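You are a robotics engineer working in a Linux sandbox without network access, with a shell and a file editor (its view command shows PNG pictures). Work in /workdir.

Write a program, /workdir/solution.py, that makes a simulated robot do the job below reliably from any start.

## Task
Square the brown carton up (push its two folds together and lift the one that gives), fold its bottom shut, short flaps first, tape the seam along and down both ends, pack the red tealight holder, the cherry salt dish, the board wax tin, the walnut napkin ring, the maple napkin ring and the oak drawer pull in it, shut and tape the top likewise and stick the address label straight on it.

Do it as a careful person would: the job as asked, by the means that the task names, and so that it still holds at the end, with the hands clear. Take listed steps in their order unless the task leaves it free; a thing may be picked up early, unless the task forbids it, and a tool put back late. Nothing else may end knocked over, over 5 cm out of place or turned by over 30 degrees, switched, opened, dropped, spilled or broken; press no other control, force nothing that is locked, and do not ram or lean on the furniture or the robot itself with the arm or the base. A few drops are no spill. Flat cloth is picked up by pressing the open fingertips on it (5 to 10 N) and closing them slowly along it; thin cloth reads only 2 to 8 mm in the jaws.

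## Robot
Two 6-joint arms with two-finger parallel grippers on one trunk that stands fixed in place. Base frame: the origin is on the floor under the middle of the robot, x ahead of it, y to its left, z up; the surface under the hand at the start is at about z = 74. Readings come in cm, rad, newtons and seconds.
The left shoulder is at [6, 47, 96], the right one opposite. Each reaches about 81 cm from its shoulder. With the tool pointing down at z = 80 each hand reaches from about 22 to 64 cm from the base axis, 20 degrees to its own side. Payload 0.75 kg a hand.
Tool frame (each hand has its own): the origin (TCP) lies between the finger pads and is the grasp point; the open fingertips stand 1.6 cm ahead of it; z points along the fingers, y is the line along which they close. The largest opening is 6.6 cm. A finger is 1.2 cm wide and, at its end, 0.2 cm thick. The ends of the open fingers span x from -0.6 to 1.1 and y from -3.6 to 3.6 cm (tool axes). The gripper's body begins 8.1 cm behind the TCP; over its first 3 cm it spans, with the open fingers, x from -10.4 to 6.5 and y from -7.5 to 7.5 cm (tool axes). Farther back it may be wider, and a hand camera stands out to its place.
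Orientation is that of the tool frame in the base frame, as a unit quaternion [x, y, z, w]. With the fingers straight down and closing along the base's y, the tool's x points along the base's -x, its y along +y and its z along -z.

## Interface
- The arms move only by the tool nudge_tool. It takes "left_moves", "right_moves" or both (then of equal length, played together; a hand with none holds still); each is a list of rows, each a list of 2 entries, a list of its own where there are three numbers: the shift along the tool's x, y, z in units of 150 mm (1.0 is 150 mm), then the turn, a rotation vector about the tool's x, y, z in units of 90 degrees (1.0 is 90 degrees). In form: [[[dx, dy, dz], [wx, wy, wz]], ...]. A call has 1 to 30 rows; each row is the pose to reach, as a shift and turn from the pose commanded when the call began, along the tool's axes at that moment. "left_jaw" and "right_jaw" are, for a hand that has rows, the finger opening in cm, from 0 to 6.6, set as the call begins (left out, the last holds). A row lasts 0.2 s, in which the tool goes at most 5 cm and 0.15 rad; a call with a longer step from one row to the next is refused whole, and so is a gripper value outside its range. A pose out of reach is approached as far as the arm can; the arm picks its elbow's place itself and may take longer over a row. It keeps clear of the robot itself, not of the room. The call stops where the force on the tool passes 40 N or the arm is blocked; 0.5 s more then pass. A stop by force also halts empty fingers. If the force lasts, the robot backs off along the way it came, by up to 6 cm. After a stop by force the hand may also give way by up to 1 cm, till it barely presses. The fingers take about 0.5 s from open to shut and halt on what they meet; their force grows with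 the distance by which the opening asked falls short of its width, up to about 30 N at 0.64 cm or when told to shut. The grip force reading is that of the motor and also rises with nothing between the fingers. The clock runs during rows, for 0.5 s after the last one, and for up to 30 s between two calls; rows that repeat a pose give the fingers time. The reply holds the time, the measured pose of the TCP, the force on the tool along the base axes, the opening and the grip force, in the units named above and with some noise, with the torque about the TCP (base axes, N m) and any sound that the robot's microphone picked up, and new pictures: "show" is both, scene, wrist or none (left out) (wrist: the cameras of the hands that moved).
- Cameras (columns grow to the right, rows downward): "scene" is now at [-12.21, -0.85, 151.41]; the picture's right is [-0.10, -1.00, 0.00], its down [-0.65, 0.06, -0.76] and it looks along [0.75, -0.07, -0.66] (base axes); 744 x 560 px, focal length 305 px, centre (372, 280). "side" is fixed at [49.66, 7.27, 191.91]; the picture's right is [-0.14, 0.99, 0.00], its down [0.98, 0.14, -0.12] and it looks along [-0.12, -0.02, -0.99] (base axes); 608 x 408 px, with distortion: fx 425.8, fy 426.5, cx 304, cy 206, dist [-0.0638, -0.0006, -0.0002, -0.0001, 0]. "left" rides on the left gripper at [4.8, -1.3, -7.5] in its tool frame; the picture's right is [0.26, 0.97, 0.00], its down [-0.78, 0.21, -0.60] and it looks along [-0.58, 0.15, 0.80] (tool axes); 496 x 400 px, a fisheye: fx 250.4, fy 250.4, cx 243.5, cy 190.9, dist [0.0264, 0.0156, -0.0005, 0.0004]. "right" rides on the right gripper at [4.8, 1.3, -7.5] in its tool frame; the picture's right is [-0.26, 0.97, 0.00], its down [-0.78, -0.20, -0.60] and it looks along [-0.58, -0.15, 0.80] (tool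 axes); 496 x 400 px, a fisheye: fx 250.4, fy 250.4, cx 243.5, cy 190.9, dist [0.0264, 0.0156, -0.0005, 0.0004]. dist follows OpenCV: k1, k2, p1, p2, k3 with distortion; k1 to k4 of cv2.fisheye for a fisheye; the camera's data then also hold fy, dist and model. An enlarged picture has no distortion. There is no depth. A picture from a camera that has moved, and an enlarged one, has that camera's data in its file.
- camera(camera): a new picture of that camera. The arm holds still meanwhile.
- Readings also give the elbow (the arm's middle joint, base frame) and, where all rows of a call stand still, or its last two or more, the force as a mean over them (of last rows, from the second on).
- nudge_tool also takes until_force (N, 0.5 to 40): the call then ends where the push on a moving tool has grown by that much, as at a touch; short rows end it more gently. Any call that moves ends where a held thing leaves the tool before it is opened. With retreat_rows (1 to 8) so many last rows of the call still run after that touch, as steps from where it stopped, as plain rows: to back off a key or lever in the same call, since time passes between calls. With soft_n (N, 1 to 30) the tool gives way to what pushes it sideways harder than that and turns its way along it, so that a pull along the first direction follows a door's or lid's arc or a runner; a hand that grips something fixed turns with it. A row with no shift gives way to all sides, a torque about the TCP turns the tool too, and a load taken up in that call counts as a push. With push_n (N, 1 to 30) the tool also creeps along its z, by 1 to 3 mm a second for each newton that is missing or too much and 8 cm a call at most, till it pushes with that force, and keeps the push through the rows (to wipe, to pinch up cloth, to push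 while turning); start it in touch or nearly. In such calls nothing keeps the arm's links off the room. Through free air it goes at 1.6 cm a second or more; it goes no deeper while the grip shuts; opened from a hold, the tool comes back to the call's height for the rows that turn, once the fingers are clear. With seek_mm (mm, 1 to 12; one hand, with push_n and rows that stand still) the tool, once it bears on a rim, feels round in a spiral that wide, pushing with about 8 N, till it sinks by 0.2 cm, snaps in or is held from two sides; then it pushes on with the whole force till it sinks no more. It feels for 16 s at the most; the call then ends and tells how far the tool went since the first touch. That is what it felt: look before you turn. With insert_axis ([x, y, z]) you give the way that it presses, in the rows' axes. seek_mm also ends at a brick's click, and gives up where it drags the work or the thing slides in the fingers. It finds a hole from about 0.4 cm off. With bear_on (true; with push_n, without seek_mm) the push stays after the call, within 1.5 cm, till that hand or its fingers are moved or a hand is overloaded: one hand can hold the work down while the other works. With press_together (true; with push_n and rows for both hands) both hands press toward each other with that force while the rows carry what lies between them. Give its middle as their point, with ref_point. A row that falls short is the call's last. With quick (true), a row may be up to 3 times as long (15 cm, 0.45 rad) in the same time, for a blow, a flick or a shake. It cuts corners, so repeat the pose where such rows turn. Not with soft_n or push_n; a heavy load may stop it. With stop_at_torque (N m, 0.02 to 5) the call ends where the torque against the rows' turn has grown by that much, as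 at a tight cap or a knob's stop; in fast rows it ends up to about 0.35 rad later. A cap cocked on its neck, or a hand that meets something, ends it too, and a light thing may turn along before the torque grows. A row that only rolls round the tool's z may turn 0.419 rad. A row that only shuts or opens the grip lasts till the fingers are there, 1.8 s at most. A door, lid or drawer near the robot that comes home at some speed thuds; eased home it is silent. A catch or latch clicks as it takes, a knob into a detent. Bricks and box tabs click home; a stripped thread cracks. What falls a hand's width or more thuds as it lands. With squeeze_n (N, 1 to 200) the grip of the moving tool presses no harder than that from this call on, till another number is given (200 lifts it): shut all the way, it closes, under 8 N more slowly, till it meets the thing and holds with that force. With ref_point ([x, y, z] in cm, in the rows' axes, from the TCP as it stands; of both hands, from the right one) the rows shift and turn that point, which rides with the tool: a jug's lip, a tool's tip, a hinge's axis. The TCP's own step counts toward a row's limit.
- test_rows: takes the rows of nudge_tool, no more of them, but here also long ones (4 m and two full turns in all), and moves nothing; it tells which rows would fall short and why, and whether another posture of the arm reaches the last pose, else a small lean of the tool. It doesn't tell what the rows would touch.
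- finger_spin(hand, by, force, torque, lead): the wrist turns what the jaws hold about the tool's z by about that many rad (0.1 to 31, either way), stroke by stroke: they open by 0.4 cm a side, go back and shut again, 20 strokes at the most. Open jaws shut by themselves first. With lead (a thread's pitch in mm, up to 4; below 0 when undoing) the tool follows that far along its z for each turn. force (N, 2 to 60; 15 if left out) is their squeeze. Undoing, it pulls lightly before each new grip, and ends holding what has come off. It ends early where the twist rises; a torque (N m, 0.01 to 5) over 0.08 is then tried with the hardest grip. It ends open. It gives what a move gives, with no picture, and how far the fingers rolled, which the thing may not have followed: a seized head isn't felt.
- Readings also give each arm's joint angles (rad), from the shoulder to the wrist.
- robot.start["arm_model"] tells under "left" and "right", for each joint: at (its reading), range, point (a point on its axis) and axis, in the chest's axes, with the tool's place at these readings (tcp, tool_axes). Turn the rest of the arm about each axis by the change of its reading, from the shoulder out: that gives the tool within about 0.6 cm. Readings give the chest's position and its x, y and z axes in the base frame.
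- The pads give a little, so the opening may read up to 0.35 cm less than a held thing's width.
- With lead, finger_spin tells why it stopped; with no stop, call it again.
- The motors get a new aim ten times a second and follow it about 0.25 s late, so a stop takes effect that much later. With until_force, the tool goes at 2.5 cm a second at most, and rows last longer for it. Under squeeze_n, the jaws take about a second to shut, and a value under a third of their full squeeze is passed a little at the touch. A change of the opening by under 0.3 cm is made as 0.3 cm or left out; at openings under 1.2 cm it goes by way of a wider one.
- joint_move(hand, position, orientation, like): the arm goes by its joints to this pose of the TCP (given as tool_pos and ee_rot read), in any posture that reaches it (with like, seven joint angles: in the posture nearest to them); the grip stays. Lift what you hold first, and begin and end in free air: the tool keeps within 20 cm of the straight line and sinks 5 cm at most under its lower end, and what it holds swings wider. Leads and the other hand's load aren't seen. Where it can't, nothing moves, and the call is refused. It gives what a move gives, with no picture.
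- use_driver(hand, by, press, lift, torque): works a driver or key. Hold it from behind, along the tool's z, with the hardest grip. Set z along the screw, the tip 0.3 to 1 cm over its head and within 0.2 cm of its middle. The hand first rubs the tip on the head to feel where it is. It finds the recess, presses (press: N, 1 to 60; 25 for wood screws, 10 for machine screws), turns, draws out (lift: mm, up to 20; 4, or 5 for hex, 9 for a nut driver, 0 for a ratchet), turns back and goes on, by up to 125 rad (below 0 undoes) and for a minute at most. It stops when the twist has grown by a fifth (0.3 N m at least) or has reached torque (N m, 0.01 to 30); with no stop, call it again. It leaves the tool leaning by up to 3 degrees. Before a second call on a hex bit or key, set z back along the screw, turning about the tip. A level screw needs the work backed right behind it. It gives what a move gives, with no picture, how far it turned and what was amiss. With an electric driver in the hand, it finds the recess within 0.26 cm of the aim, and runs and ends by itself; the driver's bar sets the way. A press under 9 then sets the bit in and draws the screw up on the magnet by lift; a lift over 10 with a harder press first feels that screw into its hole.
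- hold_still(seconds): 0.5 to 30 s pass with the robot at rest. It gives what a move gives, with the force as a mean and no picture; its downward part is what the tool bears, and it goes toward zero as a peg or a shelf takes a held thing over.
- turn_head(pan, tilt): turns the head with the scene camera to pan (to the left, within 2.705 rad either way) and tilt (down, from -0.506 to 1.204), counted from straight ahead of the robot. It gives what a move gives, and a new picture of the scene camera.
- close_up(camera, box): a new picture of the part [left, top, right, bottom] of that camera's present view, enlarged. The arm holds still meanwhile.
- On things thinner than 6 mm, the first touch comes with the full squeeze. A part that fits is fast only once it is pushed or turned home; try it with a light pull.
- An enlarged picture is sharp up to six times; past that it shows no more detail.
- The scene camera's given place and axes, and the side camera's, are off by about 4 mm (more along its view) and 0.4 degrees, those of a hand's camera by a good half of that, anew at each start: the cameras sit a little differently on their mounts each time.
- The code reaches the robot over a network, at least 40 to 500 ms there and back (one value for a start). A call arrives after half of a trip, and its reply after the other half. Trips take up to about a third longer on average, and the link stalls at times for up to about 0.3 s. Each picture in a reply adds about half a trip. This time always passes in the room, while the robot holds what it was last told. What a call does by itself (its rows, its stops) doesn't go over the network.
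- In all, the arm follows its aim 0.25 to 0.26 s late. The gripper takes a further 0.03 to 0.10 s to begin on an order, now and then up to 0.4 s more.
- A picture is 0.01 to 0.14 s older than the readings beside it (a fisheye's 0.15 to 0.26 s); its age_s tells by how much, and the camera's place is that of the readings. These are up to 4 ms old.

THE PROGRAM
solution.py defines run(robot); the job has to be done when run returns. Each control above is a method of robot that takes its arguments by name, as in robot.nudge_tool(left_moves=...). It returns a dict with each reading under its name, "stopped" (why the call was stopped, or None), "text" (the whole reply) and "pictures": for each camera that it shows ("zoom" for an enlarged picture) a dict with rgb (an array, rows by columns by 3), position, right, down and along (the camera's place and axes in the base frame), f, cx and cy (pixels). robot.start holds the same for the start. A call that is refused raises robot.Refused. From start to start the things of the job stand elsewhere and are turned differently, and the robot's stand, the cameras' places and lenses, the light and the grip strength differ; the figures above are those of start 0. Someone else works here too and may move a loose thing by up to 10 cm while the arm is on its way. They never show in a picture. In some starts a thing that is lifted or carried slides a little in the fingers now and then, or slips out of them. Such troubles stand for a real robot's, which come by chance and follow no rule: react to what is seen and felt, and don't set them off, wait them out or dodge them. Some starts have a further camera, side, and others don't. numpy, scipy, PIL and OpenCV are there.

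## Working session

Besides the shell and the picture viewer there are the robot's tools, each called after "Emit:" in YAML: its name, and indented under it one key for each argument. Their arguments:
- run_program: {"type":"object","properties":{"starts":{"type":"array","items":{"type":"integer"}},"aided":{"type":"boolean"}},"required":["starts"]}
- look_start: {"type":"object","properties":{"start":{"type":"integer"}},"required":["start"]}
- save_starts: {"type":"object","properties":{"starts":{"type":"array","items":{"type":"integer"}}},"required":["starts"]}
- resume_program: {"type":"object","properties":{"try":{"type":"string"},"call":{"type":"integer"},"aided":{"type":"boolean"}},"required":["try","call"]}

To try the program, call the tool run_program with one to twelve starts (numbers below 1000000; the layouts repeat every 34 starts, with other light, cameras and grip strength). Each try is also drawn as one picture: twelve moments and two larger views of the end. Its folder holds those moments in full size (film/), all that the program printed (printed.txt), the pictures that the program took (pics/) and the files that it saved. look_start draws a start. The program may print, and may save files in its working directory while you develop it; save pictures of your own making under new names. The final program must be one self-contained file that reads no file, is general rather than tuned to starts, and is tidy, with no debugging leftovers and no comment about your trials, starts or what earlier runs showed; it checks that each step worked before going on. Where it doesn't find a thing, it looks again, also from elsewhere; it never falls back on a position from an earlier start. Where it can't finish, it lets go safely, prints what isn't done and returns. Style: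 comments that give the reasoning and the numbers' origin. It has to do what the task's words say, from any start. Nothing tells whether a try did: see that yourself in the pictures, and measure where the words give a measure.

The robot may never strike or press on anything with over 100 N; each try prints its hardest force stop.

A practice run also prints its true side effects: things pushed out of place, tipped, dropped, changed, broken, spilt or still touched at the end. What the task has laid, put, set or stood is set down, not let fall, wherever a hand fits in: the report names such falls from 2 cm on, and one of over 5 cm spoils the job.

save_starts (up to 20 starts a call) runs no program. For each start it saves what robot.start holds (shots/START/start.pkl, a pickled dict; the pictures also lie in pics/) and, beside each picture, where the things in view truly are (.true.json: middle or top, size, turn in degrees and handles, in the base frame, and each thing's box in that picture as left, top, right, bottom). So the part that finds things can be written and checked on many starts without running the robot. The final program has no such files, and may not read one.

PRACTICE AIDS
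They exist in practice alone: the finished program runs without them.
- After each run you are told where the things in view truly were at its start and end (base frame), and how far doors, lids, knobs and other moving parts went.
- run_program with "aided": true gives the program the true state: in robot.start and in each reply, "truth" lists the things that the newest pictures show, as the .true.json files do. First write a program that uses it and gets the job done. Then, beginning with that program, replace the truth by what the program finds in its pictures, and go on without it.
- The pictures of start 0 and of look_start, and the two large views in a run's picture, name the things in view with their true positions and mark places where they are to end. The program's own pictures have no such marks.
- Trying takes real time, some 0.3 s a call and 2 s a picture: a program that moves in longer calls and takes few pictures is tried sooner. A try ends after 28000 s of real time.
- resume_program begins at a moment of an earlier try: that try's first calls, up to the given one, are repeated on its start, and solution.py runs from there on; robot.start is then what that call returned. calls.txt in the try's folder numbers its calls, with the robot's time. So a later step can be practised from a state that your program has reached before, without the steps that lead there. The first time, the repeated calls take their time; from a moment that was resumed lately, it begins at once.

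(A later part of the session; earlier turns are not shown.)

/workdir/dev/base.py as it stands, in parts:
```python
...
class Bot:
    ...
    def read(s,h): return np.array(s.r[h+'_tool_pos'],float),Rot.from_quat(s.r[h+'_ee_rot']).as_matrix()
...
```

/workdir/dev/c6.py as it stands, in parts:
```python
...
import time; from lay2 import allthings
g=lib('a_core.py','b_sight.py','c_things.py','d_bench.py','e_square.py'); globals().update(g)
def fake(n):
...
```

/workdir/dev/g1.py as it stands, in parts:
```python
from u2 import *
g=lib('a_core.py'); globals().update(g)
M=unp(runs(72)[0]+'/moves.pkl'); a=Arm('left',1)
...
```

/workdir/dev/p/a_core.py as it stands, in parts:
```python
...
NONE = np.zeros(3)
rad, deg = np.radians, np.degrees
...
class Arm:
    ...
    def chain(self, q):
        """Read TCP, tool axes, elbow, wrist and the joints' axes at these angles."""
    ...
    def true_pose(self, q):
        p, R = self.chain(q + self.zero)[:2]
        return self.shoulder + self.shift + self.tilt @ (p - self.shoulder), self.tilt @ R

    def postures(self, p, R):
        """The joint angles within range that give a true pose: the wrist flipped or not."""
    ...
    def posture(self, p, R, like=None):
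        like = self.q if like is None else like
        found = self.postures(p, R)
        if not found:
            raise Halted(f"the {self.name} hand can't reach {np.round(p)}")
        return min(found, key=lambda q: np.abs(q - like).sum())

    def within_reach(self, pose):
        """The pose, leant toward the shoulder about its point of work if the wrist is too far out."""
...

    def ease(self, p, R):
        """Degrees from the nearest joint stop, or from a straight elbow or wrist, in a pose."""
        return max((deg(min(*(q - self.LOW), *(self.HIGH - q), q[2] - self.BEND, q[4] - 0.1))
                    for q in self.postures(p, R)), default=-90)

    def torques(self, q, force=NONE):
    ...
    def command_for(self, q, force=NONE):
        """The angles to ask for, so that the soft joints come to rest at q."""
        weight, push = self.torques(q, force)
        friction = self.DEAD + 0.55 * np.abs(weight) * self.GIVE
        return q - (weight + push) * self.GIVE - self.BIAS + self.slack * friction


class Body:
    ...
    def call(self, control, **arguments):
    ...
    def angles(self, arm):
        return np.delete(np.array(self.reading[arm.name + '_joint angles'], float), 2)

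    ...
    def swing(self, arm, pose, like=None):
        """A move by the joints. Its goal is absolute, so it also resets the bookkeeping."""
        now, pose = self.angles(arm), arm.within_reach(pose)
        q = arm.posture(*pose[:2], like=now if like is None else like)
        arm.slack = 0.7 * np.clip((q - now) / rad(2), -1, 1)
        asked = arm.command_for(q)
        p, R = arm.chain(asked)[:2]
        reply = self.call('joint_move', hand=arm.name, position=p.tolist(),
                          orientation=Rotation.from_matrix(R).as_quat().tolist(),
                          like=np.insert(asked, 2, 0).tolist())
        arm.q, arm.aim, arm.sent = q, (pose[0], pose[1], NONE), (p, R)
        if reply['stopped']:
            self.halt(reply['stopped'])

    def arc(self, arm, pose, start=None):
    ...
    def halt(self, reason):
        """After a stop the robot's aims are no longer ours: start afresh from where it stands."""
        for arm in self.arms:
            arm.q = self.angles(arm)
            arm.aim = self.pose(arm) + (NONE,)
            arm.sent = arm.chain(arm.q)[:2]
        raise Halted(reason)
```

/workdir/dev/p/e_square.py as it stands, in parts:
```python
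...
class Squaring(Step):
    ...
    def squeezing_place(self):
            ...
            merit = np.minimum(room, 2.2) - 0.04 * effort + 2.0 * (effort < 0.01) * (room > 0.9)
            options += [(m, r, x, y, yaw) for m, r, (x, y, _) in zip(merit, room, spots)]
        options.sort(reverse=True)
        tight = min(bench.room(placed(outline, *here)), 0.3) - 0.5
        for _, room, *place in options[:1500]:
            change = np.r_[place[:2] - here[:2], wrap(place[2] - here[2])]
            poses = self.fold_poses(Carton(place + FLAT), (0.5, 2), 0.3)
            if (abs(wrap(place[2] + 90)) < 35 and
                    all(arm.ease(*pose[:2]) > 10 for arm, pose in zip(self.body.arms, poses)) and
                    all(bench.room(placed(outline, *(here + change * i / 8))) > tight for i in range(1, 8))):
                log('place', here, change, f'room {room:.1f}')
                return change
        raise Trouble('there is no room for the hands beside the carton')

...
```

```bash
cd /tmp; cat t13.py; echo ------; cat t14.py; echo ------; cat t5.py; echo -----; cat t6.py; echo ----; cat t12.py; cat /workdir/dev/u2.py; cat /workdir/dev/LL
```

```text
import sys; sys.path.insert(0,'/workdir/dev')
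from mock4 import *
T=Taping
def own(web):
    return np.concatenate([circle(5.3*Z,5.4,-140,140,24),circle(5.3*Z,3.75,count=24),circle(.5*Z,5.4,-130,-50,8),circle(vec(10.6,-6,5.4),1.22,count=12),line(vec(*web[0],5.3),vec(*web[1],5.3),1)[3:],line((4,-6.2,0),(10.3,-6.6,0),1),line((11.6,-6.7,.5),(11.6,-6.7,5.3),1)])
ims=[];L=[]
for web in (((4.11,3.5),(11.53,-5.21)),((4.8,2.5),(9.5,-6.6))):
  O=own(web); print(web)
  for r in runs(78):
    for v in unp(r+'/views.pkl'):
        if v['tag']!='gun in hand': continue
        view=View(v); E=Edges(view); p,R=v['poses'][1]; A0=R@T.HELD.T; c=Carton(*v['carton'])
        def pose(x): return p+A0@vec(x[3],0,0),A0@spin(rad(x[:3]))
        def marks(P,A): return P+(O-T.GRIP)@A.T
        def merit(x,b): return E.agreement(marks(*pose(x)),b).mean()-0.02*x[3]**2
        x=max(([0,l,t,0] for l in range(-12,13,2) for t in (-4,-2,0,2,4)),key=lambda x:merit(np.array(x,float),4))
        for b,s in ((4,1),(1,.3)): x,top=climb(lambda x:merit(x,b),x,s*vec(2,1,1,.3),3)
        P,A=pose(x); roller=P+A@(T.ROLLER-T.GRIP); rigid=p+A0@(T.ROLLER-T.GRIP)
        g_=v['truth']['red tape gun']; C=vec(*g_['centre']); u=unit(C-vec(*g_['handles'][0])); w=unit(np.cross(u,R[:,1])); a=turn(w,10.25)@u; tr=C+14*a+5.1*np.cross(w,a)
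        print(sno(r),v['step'][-1],x.round(1),f'{top:.2f}',(c.axes@(roller-tr)).round(1),end=' | ')
        if sno(r) in (1,8) and v['step']=='tape1':
            im=v['rgb'].copy()
            for a,b in view.project(marks(P,A)): cv2.line(im,tuple(a.astype(int)),tuple(b.astype(int)),(0,255,0),1)
            q=view.project(roller).astype(int); ims.append(cv2.resize(im[max(0,q[1]-250):q[1]+60,max(0,q[0]-80):q[0]+160],None,fx=1.35,fy=1.35)); L.append(f"{sno(r)}")
  print()
grid(ims,4,None,labels=L)
for r in runs(78):
    for v in unp(r+'/views.pkl'):
        if v['tag']!='held': continue
        c=Carton(*v['carton']).changed([3,4,5,6,7],90); E=Edges(View(v)); c2=c.located(E,(2,2),(-8,-4,0,4,8)); t=v['truth']['brown carton']; a=rad(t['yaw']); u=vec(np.cos(a),np.sin(a),0); m=vec(*t['centre'])+8.17*left_of(u)*(1 if t['centre'][2]>83 else -1); y=wrap(t['yaw'],180)
        print(sno(r),v['step'],'old',(c.axes@(c.centre-m))[:2].round(1),round(c.yaw-y,1),'new',(c.axes@(c2.centre-m))[:2].round(1),round(c2.yaw-y,1),f'{c2.fit:.2f}')
------
import sys; sys.path.insert(0,'/workdir/dev')
from mock4 import *
def flap_angle(c,E,k):
    out=[]
    for a in range(-20,125,4):
        t=c.changed(4+k,a); w,pan=t.tracing(E.view.position); out.append((E.agreement(t.strokes(w[pan==4+k]),1).sum()/(np.sum(pan==4+k)+6),a))
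    return max(out),max(o for o in out if o[1]<60)
for r in runs(78):
    for v in unp(r+'/views.pkl'):
        if v['tag']!='short free': continue
        E=Edges(View(v)); c=Carton(*v['carton']).changed([5,7],88); c=c.located(E,(1.5,1.5),(-4,0,4))
        print(sno(r),v['step'][-1],f'{c.fit:.2f}',*[f'{a}:{s:.2f}' for k in (1,3) for s,a in flap_angle(c,E,k)],end=' | ')
print()
def redness(view,P,n):
    band=lambda lo,hi:sample(view.tints()[...,:2],view.project(P[:,None]+np.linspace(lo,hi,7)[:,None]*n)).mean(axis=1)
    m,a,b=band(-1.5,1.5),band(3.3,4.5),band(-4.5,-3.3)
    return np.minimum(m-a,m-b)[:,0],np.maximum(m-a,m-b)[:,1]
for r in runs(78):
    V=unp(r+'/views.pkl'); S=shots(r)
    for v in V:
        if v['tag']=='far leg':
            B=pickle.load(open(r+f"/ck_{v['step']}.pkl",'rb'))[0]; c=Carton(B.carton.state,B.carton.height)
            f=[f for rec,f in S if rec['n']>v['n']][0]; sv=View(loadp(f),(B.errors*Bench.ERRORS)[22:])
            down=vec(1.3,3.2,5)[:,None]*Z; F=lambda a:' '.join(f'{100*x:.0f}' for x in a[0])
            print(sno(r),v['step'][-1],F(redness(View(v),c.top+11.35*c.e-down,c.n)),'|',F(redness(sv,c.top+np.linspace(10.4,-10.4,12)[:,None]*c.e,c.n)),'|',F(redness(sv,c.top-11.35*c.e-down,c.n)))
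------
import sys; sys.path.insert(0,'/workdir/dev')
from mock4 import *
def dense(w):
    pts=[]
    for z in np.linspace(1.6,-7.5,14):
        x0=np.interp(-z,[-1.6,1.4,3.2,5],[-.2,-1.3,-2.1,-2.9]); x1=np.interp(-z,[-1.6,1.4,3.2,5],[.9,1.5,2.1,2.9]); y=np.interp(-z,[-1.6,1.4,3.2,5],[.15,1.5,2.4,2.8])
        pts+=[(x,s*(w/2+y),z) for x in (x0,x1) for s in(1,-1)]
    nf=len(pts)
    for xs,ys,zs in (((-3,3),np.linspace(-7.6,7.6,9),(-7.5,-10)),((4.3,6.3),(-2.3,0,2.3),(-7.3,-9.5)),((-6,-9,-11.5),(-2.3,0,2.3),(-8.3,-12.5)),((-3.5,0,3.5),(-3.5,0,3.5),(-14,-17,-20))):
        pts+=list(itertools.product(xs,ys,zs))
    return np.array(pts),nf
c=Carton([36,-.7,-30,90,-48,0,-48,0]+[90]*4,UPRIGHT); arm=Arm('left',1)
def gaps(P):
    q=c.panels()[:8]; a,b=q[:,1]-q[:,0],q[:,3]-q[:,0]; d=P[:,None]-q[:,0]
    s=np.clip((d*a).sum(-1)/(a*a).sum(-1),0,1); t=np.clip((d*b).sum(-1)/(b*b).sum(-1),0,1)
    nrm=np.cross(a,b); nrm/=np.linalg.norm(nrm,axis=1,keepdims=True); nrm*=np.sign(((c.centre+6*Z-q.mean(1))*nrm).sum(1))[:,None]
    r=d-s[...,None]*a-t[...,None]*b; D=np.linalg.norm(r,axis=-1); ins=(s>0)&(s<1)&(t>0)&(t<1)&((r*nrm).sum(-1)<0)&(D<3)
    return (np.where(ins,-D,D)-.17).min(0)
for along,across,w,leans in ((8.56,2.9,4.88,(18,24,27,30)),(8.56,-2.9,4.88,(18,24,27,30)),(-8.9,-2.9,4.16,(24,27,30,33)),(-8.9,-1.5,4.16,(30,)),(-6,2.9,5.4,(18,)),(8.9,-2.9,4.16,(27,30)),(-8.56,2.9,4.88,(27,)),(-8.56,-2.9,4.88,(27,))):
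  for lean in leans:
   for roll in (18,12):
    side=-1 if along>0 else 1; R=turn(c.e,roll*np.sign(across))@turn(c.n,side*lean)@frame_zx(-Z,-side*c.e)
    slot=level(c.centre+along*c.e+across*c.n)+(TABLE+.7+1.9+.45*w*np.sin(rad(roll))+.1)*Z; p=slot-.7*R[:,2]
    H,nf=dense(w+.8); P=p+H@R.T; g=gaps(P); blk=P[nf:][np.argmin(P[nf:,2])]
    wr=np.linalg.norm(p-20*R[:,2]-arm.shoulder)
    print(along,across,lean,roll,'walls',g[:4].round(1),'flaps',g[4:].round(1),f'low body e={(blk-c.centre)@c.e:.1f} n={(blk-c.centre)@c.n:.1f} z={blk[2]-74:.1f} wrist {wr:.1f} ease {arm.ease(p,R):.0f}')
-----
import sys; sys.path.insert(0,'/workdir/dev')
from mock4 import *
for n in range(34):
    B=fake(n); T=Taping(B); gun=B.gun; lying=about_z(rad(gun.place[2])); p,R,_=T.holding(gun.at(T.ROLLER),lying)
    P=p+hand_points(5)@R.T; arm=B.body.right
    qs=[deg(min(arm.postures(p+h*Z,R),key=lambda q:-q[4]))[3:].round() if arm.postures(p+h*Z,R) else None for h in (0,5,14)]
    print(n,'*' if 'red tape gun' in allthings(n) or os.path.exists(f'fronts/{n}') else '?',gun.place.round(1),f'deck {np.maximum(P[:,0]-18,P[:,2]-83).min():.1f}',*qs)
----
import re,glob,sys
for d in sorted(glob.glob(f'/workdir/runs/{sys.argv[1]}_*'),key=lambda p:int(p.split('start')[-1])):
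    row=[]
    for l in open(d+'/log.txt'):
        m=re.search(r'\] (\(.*?\)|\w+): roller (\S+) rigid (\S+) p(\S+) lean (\S+) lag (\S+) w (\S+) (\S*)',l)
        if not m: continue
        r,g=[[float(x) for x in m[k].split(',')] for k in (2,3)]
        if m[1]=='stands': continue
        if m[1]=='away': print(d.split('start')[-1].rjust(2),' '.join(row)); row=[]; continue
        if re.match(r'\((12.6, -2.6|12.6, -1.3, 103|8.3, 1.35|0, |-8.5, 1.35|-12.6, -1.3|-12.6, -4.8)',m[1]): row.append(f"{g[1]:4.1f}{r[1]-g[1]:+4.1f}{'r'*m[8].count('rip')+'S'*m[8].count('snap'):3s}")
"""helpers for runs of the new-style program"""
import sys,glob,json,os,pickle
sys.path.insert(0,'/workdir/dev/p')
import numpy as np, cv2
from PIL import Image
np.set_printoptions(precision=2, suppress=True, linewidth=200)
def lib(*files):
    g={}; exec('\n'.join(open('/workdir/dev/p/'+f).read() for f in files),g); return g
def runs(n): return sorted(glob.glob(f'/workdir/runs/{int(n):03d}_*'),key=lambda p:int(p.split('start')[-1]))
def sno(run): return int(run.split('start')[-1])
def loadp(path):
    path=path.replace('.png',''); d=json.load(open(path+'.json'))
    for k in ('position','right','down','along','dist'):
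        if k in d: d[k]=np.array(d[k],float)
    d['rgb']=np.array(Image.open(path+'.png').convert('RGB')); return d
def unp(f):
    out=[]
    with open(f,'rb') as fh:
        while True:
            try: out.append(pickle.load(fh))
            except EOFError: return out
def shots(run):
    """[(record, path)] of the program's own pictures"""
    fs=[f for f in sorted(glob.glob(run+'/pics/*.png'),key=lambda f:int(os.path.basename(f).split('_')[0])) if not os.path.basename(f).startswith('000')]
    rs=unp(run+'/pics.pkl'); return list(zip(rs,fs[-len(rs):]))
def grid(ims,cols,w=None,out='/tmp/m.png',labels=None):
    ims=[np.array(Image.open(i).convert('RGB')) if isinstance(i,str) else i for i in ims]
    ims=[np.dstack([i]*3) if i.ndim==2 else i for i in ims]
    if w: ims=[cv2.resize(i,(w,int(i.shape[0]*w/i.shape[1])),interpolation=cv2.INTER_AREA) for i in ims]
    H=max(i.shape[0] for i in ims); W=max(i.shape[1] for i in ims); o=np.zeros((H*((len(ims)+cols-1)//cols),W*cols,3),np.uint8)
    for k,i in enumerate(ims):
        i=np.ascontiguousarray(i.astype(np.uint8))
        if labels: cv2.putText(i,str(labels[k]),(3,15),0,0.5,(255,255,0),1,cv2.LINE_AA)
        o[k//cols*H:k//cols*H+i.shape[0],k%cols*W:k%cols*W+i.shape[1]]=i
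    Image.fromarray(o).save(out)
#!/bin/bash
# logs of all starts of run(s) $1 ; $2 = grep pattern
cd /workdir; for d in $(ls -d runs/$1_* | sort -V); do echo "#### $d"; grep -E "${2:-.}" $d/log.txt | cut -c1-${3:-200}; done
```

```bash
cd /workdir/dev; python3 /tmp/t12.py 078; OMP_NUM_THREADS=1 python3 /tmp/t6.py | cut -c1-120; grep -E "roller" /workdir/runs/078_start1/log.txt | head -18 | cut -c1-170
```

```text
 1 -1.1+1.9    -0.8+2.1r   -1.0+1.8r   -1.0+1.8r   -0.7+1.7rr  -0.2+1.6rrr  0.1+1.8     0.2+0.4r    0.1+0.4r  
 1 -0.7+1.8    -0.6+1.8r   -1.0+2.1    -0.7+1.4r   -1.1+1.5rr  -1.1+1.4rrr -0.9+1.4    -0.8+0.3r   -1.0+0.3r  
 2 -0.4+0.4    -0.3+0.2r   -0.7+0.3r   -0.8+0.1r   -0.8-0.1rr  -0.6-0.1rrr -0.5+0.0    -0.3-0.8r    0.1-1.1r  
 2 -0.3+0.5    -0.4+0.4r   -0.8+0.6r   -0.5+0.0r   -1.1+0.1rr  -1.2+0.0r   -1.2-0.1    -1.0-0.8    -1.2-1.0   
 4 -1.3+3.4    -1.0+3.0r   -1.3+3.1r   -1.2+2.5r   -1.1+2.6rrr -0.1+2.2     0.1+2.3     0.1+1.0     0.1+0.9   
 7 -0.5+0.9    -0.4+1.0r   -0.7+1.0r   -0.6+0.6r   -0.4+0.8rr   0.3+0.5rrr  0.6+0.4     0.5+0.1r    0.5+0.0rr 
 8 -1.1+0.5    -0.9+0.7r   -1.3+0.4r   -1.1+0.2r   -1.1+0.4rr  -0.4+0.0rrr  0.0+0.2     0.1-0.1r    0.0-0.3r  
 9 -1.2+1.2    -0.8+1.3r   -1.2+1.1r   -1.0+1.0r   -0.9+0.9rr  -0.1+0.7rrr -0.1+0.9     0.1-0.1r   -0.1-0.7r  
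10 -1.8+1.6    -1.3+1.9r   -1.8+1.6r   -1.5+1.8r   -1.1+1.9rr  -0.2+1.5rrr  0.3+1.6     0.0+0.8r   -0.0+0.7r  
10  0.3+1.7    -0.1+1.3r   -0.6+1.0r    0.0-0.2r   -1.5+0.0r   -2.7+0.1S   -3.1-0.1    -2.6-1.0    -2.7-1.6   
11 -0.0+1.3    -0.2+1.2r   -0.5+1.3r   -0.4+1.3r   -0.4+1.1rr  -0.4+0.7rrr -0.4+0.7    -0.2+0.1r   -0.2-0.6r  
11  0.3+1.4    -0.0+1.2r   -0.6+0.9r   -0.1-0.3r   -1.4-0.3rr  -2.4-0.1S   -2.8-0.3    -2.2-1.3    -2.5-1.7   
0 * [ 46.9 -26.1   4.8] deck 3.7 [-106.   16.  -44.] [-70.  16. -82.] [ -33.   30. -122.]
1 * [ 51.3 -26.6 357.9] deck 7.8 [-83.  18. -64.] [-59.  21. -89.] [ -34.   33. -117.]
2 * [ 47.1 -27.8 352.5] deck 3.3 [-85.  22. -51.] [-63.  25. -75.] [ -38.   37. -103.]
3 * [ 39.7 -28.6   5.1] deck -1.6 [-124.   22.  -20.] [-86.  18. -60.] [ -36.   32. -114.]
4 * [ 46.4 -26.1  -0.2] deck 3.0 [-95.  19. -48.] [-67.  21. -77.] [ -36.   34. -111.]
5 * [ 53.9 -26.6 355. ] deck 10.3 [-72.  19. -74.] [-53.  23. -94.] [ -33.   35. -117.]
6 * [ 47.8 -30.9  -9. ] deck 4.0 [-91.  21. -48.] [-66.  23. -75.] [ -38.   36. -107.]
7 * [ 47.6 -27.7 350. ] deck 3.8 [-79.  24. -54.] [-60.  27. -75.] [ -38.   39. -101.]
8 * [ 51.5 -22.6   2. ] deck 8.2 [-76.  18. -72.] [-55.  21. -95.] [ -32.   34. -120.]
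9 * [ 52.6 -29.2 354.8] deck 8.9 [-83.  18. -64.] [-58.  21. -90.] [ -33.   33. -118.]
10 * [ 48.1 -29.1 351.8] deck 4.3 [-86.  21. -51.] [-63.  24. -76.] [ -38.   36. -106.]
11 * [ 44.9 -26.7 351.5] deck 1.1 [-82.  24. -48.] [-62.  28. -70.] [-39.  40. -97.]
12 * [ 51.2 -41.2  -0.5] deck 7.8 [-159.   11.  -14.] [-81.   4. -92.] [ -11.   22. -163.]
13 ? [ 42.2 -31.4   0. ] deck -1.1 [-122.   21.  -23.] [-85.  18. -62.] [ -36.   31. -115.]
14 ? [ 43.7 -21.    0. ] deck 0.4 [-80.  23. -54.] [-60.  27. -75.] [ -38.   39. -101.]
15 ? [ 44.1 -40.8   0. ] deck 0.8 [-164.   20.   -5.] [-131.    7.  -39.] [ -14.   23. -158.]
16 ? [ 39.1 -28.3   0. ] deck -2.1 [-109.   23.  -25.] [-77.  23. -60.] [ -39.   37. -102.]
17 ? [ 36.5 -22.5   0. ] deck -4.7 [-85.  26. -37.] [-64.  30. -60.] [-40.  43. -90.]
18 ? [ 43.7 -31.    0. ] deck 0.4 [-120.   20.  -27.] [-82.  17. -66.] [ -35.   30. -117.]
19 ? [ 42.1 -35.6   0. ] deck -1.2 [-142.   22.  -12.] [-100.   14.  -55.] [ -30.   28. -129.]
20 ? [ 44.9 -38.1   0. ] deck 1.6 [-152.   19.  -11.] [-108.    9.  -56.] [ -22.   24. -144.]
21 ? [ 37.  -36.5   0. ] deck -4.2 [-144.   28.   -2.] [-103.   16.  -47.] [ -30.   33. -124.]
22 ? [ 60.2 -29.6   0. ] deck 16.9 [ -59.   13. -101.] [ -39.   18. -123.] [ -22.   31. -141.]
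23 ? [ 50.  -34.4   0. ] deck 6.7 [-126.   13.  -34.] [-76.  11. -85.] [ -26.   25. -137.]
24 ? [ 35.5 -23.4   0. ] deck -5.3 [-87.  27. -33.] [-65.  30. -58.] [-40.  44. -88.]
25 ? [ 43.2 -31.    0. ] deck -0.1 [-120.   20.  -26.] [-83.  17. -65.] [ -35.   31. -116.]
26 ? [ 49.6 -27.8   0. ] deck 6.3 [-96.  16. -53.] [-65.  18. -86.] [ -33.   31. -120.]
27 * [ 46.6 -26.2  -0.2] deck 3.3 [-95.  19. -48.] [-67.  21. -78.] [ -36.   33. -112.]
28 ? [ 47.  -41.7   0. ] deck 3.7 [-167.   16.   -6.] [-130.    5.  -44.] [ -10.   21. -165.]
29 ? [ 48.9 -39.1   0. ] deck 5.6 [-153.   14.  -15.] [-96.   6. -73.] [ -17.   22. -154.]
30 ? [ 57.9 -30.    0. ] deck 14.6 [-72.  12. -88.] [ -45.   17. -116.] [ -24.   30. -138.]
31 ? [ 41.7 -30.2   0. ] deck -1.6 [-117.   21.  -25.] [-81.  19. -63.] [ -37.   33. -111.]
32 ? [ 41.8 -23.    0. ] deck -1.5 [-88.  23. -45.] [-65.  26. -70.] [ -39.   39. -100.]
33 ? [ 48.7 -26.    0. ] deck 5.4 [-91.  18. -55.] [-64.  20. -84.] [ -35.   33. -116.]
  [140] stands: roller 37.0,-15.7,-8.8 rigid 37.5,-17.1,-9.0 p71 lean 16 lag 0.1,0.1,0.1 w 2.17  f90 b90 C 36.5,0.2,13.1 y-28 
  [143] (14.1, -2.6, 92, 0, 0): roller 13.9,0.7,-2.5 rigid 13.4,-1.1,-2.8 p92 lean 6 lag -0.1,0.0,-0.3 w 2.17  f90 b90 C 36.5,0.2,13.1 y-28 
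  [144] (12.6, -2.6, 103, 0, 0): roller 12.6,0.8,-2.1 rigid 12.1,-1.1,-2.4 p104 lean 7 lag 0.1,-0.1,0.0 w 2.17  f90 b90 C 36.5,0.2,13.1 y-28 
  [145] (12.6, -2.6, 103, 7, 0): roller 12.8,1.3,-2.0 rigid 8.9,-0.8,-0.2 p104 lean 8 lag 0.4,-0.4,0.3 w 2.46 rip f90 b90 C 36.4,0.2,13.2 y-28 
  [146] (12.6, -1.3, 103, 7, 0): roller 12.6,0.8,-1.1 rigid 8.9,-1.0,0.7 p105 lean 7 lag 0.4,-0.5,-0.2 w 2.47 rip f90 b90 C 36.3,0.2,13.2 y-28 
  [147] (8.3, 2.6, 90, 0, 0): roller 8.7,1.1,2.0 rigid 7.8,-1.0,2.2 p89 lean 6 lag 0.1,-0.1,-0.5 w 2.17  f90 b90 C 36.5,0.2,13.1 y-28 
  [148] (8.3, 1.35, 90, 0, 8): roller 9.1,0.8,1.5 rigid 8.5,-1.0,1.7 p88 lean 7 lag -0.2,-0.2,0.4 w 2.17 rip f90 b90 C 36.5,0.2,13.1 y-28 
  [149] (6.5, 1.35, 88, 0, 8): roller 7.8,0.8,1.5 rigid 7.2,-0.9,1.7 p85 lean 6 lag 0.2,-0.4,0.3 w 2.17 rip f90 b90 C 36.5,0.2,13.1 y-28 
  [153] (0, 1.35, 82, 0, 8): roller 0.7,1.0,1.5 rigid -0.0,-0.7,1.7 p81 lean 6 lag 0.2,-0.3,0.3 w 2.17 rip,rip f90 b90 C 36.5,0.2,13.1 y-28 
  [154] (-8.5, 1.35, 72, 0, 8): roller -8.2,1.4,1.5 rigid -8.8,-0.2,1.7 p73 lean 5 lag 0.6,-0.2,0.3 w 2.17 rip,rip,rip f90 b90 C 36.5,0.2,13.1 y-28 
  [155] (-14, 2.3, 50, 0, 0): roller -13.6,1.7,2.6 rigid -14.3,0.1,2.6 p49 lean 4 lag 0.1,-0.0,0.2 w 2.17  f90 b90 C 36.5,0.1,13.1 y-28 
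  [156] (-12.6, -1.3, 35, 0, 0): roller -12.8,1.9,-1.3 rigid -13.5,0.1,-1.3 p35 lean 5 lag -0.4,0.1,0.0 w 2.17  f90 b90 C 36.5,0.1,13.1 y-28 
  [157] (-12.6, -1.3, 35, -6, 0): roller -12.8,0.6,-1.3 rigid -11.3,0.2,1.3 p37 lean 0 lag -0.1,0.1,0.4 w 2.42 rip f90 b90 C 36.5,0.1,13.1 y-28 
  [158] (-12.6, -4.8, 35, -6, 0): roller -12.7,0.5,-4.8 rigid -11.3,0.1,-2.1 p36 lean 1 lag -0.3,0.1,0.2 w 2.42 rip f90 b90 C 36.5,0.1,13.1 y-28 
  [159] (-14.6, -4, 45, 0, 0): roller -17.5,0.4,-6.1 rigid -15.6,-0.1,-4.3 p55 lean 0 lag -0.1,0.1,-0.1 w 2.41  f90 b90 C 36.5,0.1,13.1 y-28 
  [160] (-16, 7, 75, 0, 0): roller -16.5,1.4,6.3 rigid -16.4,-0.2,6.8 p77 lean 4 lag 0.0,-0.0,-0.3 w 2.22 snap f90 b90 C 36.5,0.1,13.1 y-28 
  [161] away: roller -12.8,-17.6,7.5 rigid -12.7,-19.4,8.1 p72 lean 5 lag 0.3,-0.1,0.0 w 2.2 snap f90 b90 C 36.4,0.1,13.1 y-28 
  [325] stands: roller 38.1,-13.5,-0.6 rigid 38.8,-14.8,-1.0 p71 lean 17 lag 0.1,-0.0,0.2 w 2.17 snap f90 b90 C 36.2,-0.4,5.2 y-30 
```

```bash
cd /workdir/dev/p; cp -r /workdir/dev/p /workdir/dev/p_078; python3 - <<'EOF'
import re
def sub(f, a, b):
    s=open(f).read(); assert s.count(a)==1,(f,a,s.count(a)); open(f,'w').write(s.replace(a,b))
sub('a_core.py','''    def ease(self, p, R):
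        """Degrees from the nearest joint stop, or from a straight elbow or wrist, in a pose."""
        return max((deg(min(*(q - self.LOW), *(self.HIGH - q), q[2] - self.BEND, q[4] - 0.1))
                    for q in self.postures(p, R)), default=-90)
''','''    def ease(self, *poses):
        """Degrees from the nearest joint stop, or from a straight elbow or wrist, along poses."""
        way = []
        for pose in poses:
            found = [q for q in self.postures(*pose[:2]) if q[4] > 0]
            if not found or (way and np.abs(found[0] - way[-1]).max() > 1.5):  # a wrist would flip
                return -90
            way += found
        q = np.array(way)
        return deg(min((q - self.LOW).min(), (self.HIGH - q).min(), q[:, 2].min() - self.BEND,
                       q[:, 4].min() - 0.1))
''')
sub('a_core.py','''        now, pose = self.angles(arm), arm.within_reach(pose)
        q = arm.posture(*pose[:2], like=now if like is None else like)
        arm.slack = 0.7 * np.clip((q - now) / rad(2), -1, 1)
        asked = arm.command_for(q)
        p, R = arm.chain(asked)[:2]
        reply = self.call('joint_move', hand=arm.name, position=p.tolist(),
                          orientation=Rotation.from_matrix(R).as_quat().tolist(),
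                          like=np.insert(asked, 2, 0).tolist())
        arm.q, arm.aim, arm.sent = q, (pose[0], pose[1], NONE), (p, R)
        if reply['stopped']:
            self.halt(reply['stopped'])
''','''        like = self.angles(arm) if like is None else like
        self.swing_to(arm, arm.posture(*arm.within_reach(pose)[:2], like=like))

    def swing_to(self, arm, q, splits=2):
        """The robot refuses a swing that strays far from the straight line; its halves stray less."""
        now = self.angles(arm)
        arm.slack = 0.7 * np.clip((q - now) / rad(2), -1, 1)
        asked = arm.command_for(q)
        p, R = arm.chain(asked)[:2]
        try:
            reply = self.call('joint_move', hand=arm.name, position=p.tolist(),
                              orientation=Rotation.from_matrix(R).as_quat().tolist(),
                              like=np.insert(asked, 2, 0).tolist())
        except Halted:
            if not splits:
                raise
            half = (now + q) / 2
            half[4] = np.copysign(max(abs(half[4]), 0.25), half[4])  # not with a straight wrist
            for goal in (half, q):
                self.swing_to(arm, goal, splits - 1)
            return
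        arm.q, arm.aim, arm.sent = q, arm.true_pose(q) + (NONE,), (p, R)
        if reply['stopped']:
            self.halt(reply['stopped'])
''')
sub('e_square.py','arm.ease(*pose[:2]) > 10','arm.ease(pose) > 10')
EOF
grep -hE "gripped|refused|TROUBLE" /workdir/runs/078_start{2,11,3,8}/log.txt | cut -c1-260; grep -n "left the tool\|leaves the tool\|slid\|slipp" -r /workdir/runs/*/log.txt | head -5 | cut -c1-250
sed -i 's/for along,across,w,leans in (.*):/for along,across,w,leans in ((8.56,2.9,4.88,(27,)),(8.56,-2.9,4.88,(27,)),(-8.7,-2.9,4.16,(24,27)),(-7,2.9,5.4,(18,20,22)),(-1,2.9,5.2,(-12,)),(1.5,-2.9,5.54,(-12,-16))):/; s/side=-1 if along>0 else 1/side=-1 if along>3 else 1/; s/arm.ease(p,R)/arm.ease((p,R))/' /tmp/t5.py; cd ..; OMP_NUM_THREADS=1 python3 /tmp/t5.py
```

```text
  [101] gripped: l lag -0.1,-0.3,0.4 w 0.31 | C 39.7,6.0,8.3 y-85 t0 w92
  [144] gun gripped: r lag -0.0,0.1,0.1 w 2.18 | C 35.8,1.0,13.1 y-31 t90 w88
  [327] gun gripped: r lag 0.1,-0.1,-0.0 w 2.16 | C 36.2,-0.2,5.2 y-31 t90 w90
TROUBLE [371] joint_move was refused: it found no way there; nothing moved ['run', 'stick', 'swing', 'call']
  [105] gripped: l lag 0.0,-0.3,0.4 w 0.3 | C 38.6,6.5,8.3 y89 t0 w92
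  [148] gun gripped: r lag -0.1,0.1,-0.1 w 2.16 | C 36.2,0.4,13.1 y-31 t90 w89
  [334] gun gripped: r lag -0.0,-0.0,0.0 w 2.16 | C 35.9,0.3,5.2 y-36 t90 w90
TROUBLE [378] joint_move was refused: it found no way there; nothing moved ['run', 'stick', 'swing', 'call']
  [103] gripped: l lag 0.1,-0.2,0.4 w 0.3 | C 40.2,6.4,8.3 y-83 t0 w92
TROUBLE [145] a hand fell short of its way ['run', 'take_gun', 'go', 'move']
  [93] gripped: l lag 0.1,-0.3,0.4 w 0.32 | C 39.1,8.7,8.3 y-88 t0 w92
  [136] gun gripped: r lag 0.1,0.1,0.1 w 2.16 | C 35.1,1.1,13.1 y-28 t90 w90
TROUBLE [229] the left wrist would flip near [38. 36. 88.] ['run', '<genexpr>', 'pick', 'go']
/workdir/runs/063_start27/log.txt:26:  stopped: row 27 (right hand): the held thing left the tool
8.56 2.9 27 18 walls [1.  1.2 0.9 3.3] flaps [1.  0.5 0.6 3.3] low body e=-5.8 n=-0.2 z=5.3 wrist 57.0 ease 10
8.56 2.9 27 12 walls [1.7 1.2 0.4 3.3] flaps [ 1.7  0.5 -0.6  3.3] low body e=-5.8 n=0.1 z=5.4 wrist 56.1 ease 13
8.56 -2.9 27 18 walls [0.9 1.2 1.  3.3] flaps [0.6 0.5 1.  3.3] low body e=-5.8 n=0.2 z=5.3 wrist 54.4 ease 16
8.56 -2.9 27 12 walls [0.4 1.2 1.7 3.3] flaps [-0.6  0.5  1.7  3.3] low body e=-5.8 n=-0.1 z=5.4 wrist 55.2 ease 15
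-8.7 -2.9 24 18 walls [1.1 3.8 1.  1.1] flaps [ 0.8  3.8  1.  -0.2] low body e=5.5 n=0.4 z=5.9 wrist 54.8 ease 16
-8.7 -2.9 24 12 walls [0.8 3.8 1.7 1.1] flaps [-0.3  3.8  1.7 -0.2] low body e=5.5 n=0.1 z=6.1 wrist 55.6 ease 14
-8.7 -2.9 27 18 walls [0.8 3.5 1.  1.1] flaps [0.5 3.5 0.9 0.3] low body e=5.6 n=0.2 z=5.2 wrist 55.7 ease 13
-8.7 -2.9 27 12 walls [0.7 3.5 1.7 1.1] flaps [-0.6  3.5  1.7  0.3] low body e=5.6 n=-0.1 z=5.3 wrist 56.5 ease 11
-7 2.9 18 18 walls [0.8 3.3 0.8 1.8] flaps [0.9 3.  1.1 0.5] low body e=6.7 n=-0.8 z=7.5 wrist 57.4 ease 10
-7 2.9 18 12 walls [1.6 3.4 0.3 2.1] flaps [1.6 3.  0.3 0.5] low body e=6.7 n=-0.4 z=7.6 wrist 56.4 ease 13
-7 2.9 20 18 walls [0.9 2.8 0.8 2.1] flaps [1.  2.7 1.1 0.8] low body e=6.9 n=-0.7 z=7.0 wrist 57.9 ease 8
-7 2.9 20 12 walls [1.6 2.9 0.3 2.3] flaps [1.6 2.7 0.1 0.8] low body e=6.9 n=-0.3 z=7.2 wrist 57.0 ease 11
-7 2.9 22 18 walls [1.  2.4 0.8 2.3] flaps [1.1 2.4 1.1 1.2] low body e=7.0 n=-0.5 z=6.6 wrist 58.5 ease 6
-7 2.9 22 12 walls [1.6 2.5 0.2 2.5] flaps [ 1.6  2.4 -0.1  1.2] low body e=7.0 n=-0.2 z=6.7 wrist 57.5 ease 9
-1 2.9 -12 18 walls [0.7 4.3 1.  2. ] flaps [0.7 2.6 1.2 1.7] low body e=-5.6 n=-6.6 z=8.1 wrist 53.5 ease 20
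-1 2.9 -12 12 walls [1.7 4.5 0.5 2.1] flaps [1.7 2.6 0.7 1.7] low body e=-5.6 n=-6.1 z=8.8 wrist 52.4 ease 22
1.5 -2.9 -12 18 walls [0.9 3.3 0.7 4.4] flaps [1.1 0.1 0.7 4.2] low body e=-3.1 n=6.6 z=8.2 wrist 52.3 ease 22
1.5 -2.9 -12 12 walls [0.3 3.6 1.7 4.4] flaps [0.5 0.1 1.7 4.2] low body e=-3.1 n=6.1 z=8.9 wrist 53.3 ease 21
1.5 -2.9 -16 18 walls [0.8 4.1 0.8 3.7] flaps [1.  0.9 0.8 3.6] low body e=-3.6 n=6.5 z=7.8 wrist 51.1 ease 24
1.5 -2.9 -16 12 walls [0.3 4.3 1.6 3.7] flaps [0.4 0.9 1.6 3.6] low body e=-3.6 n=6.0 z=8.5 wrist 52.1 ease 22
```

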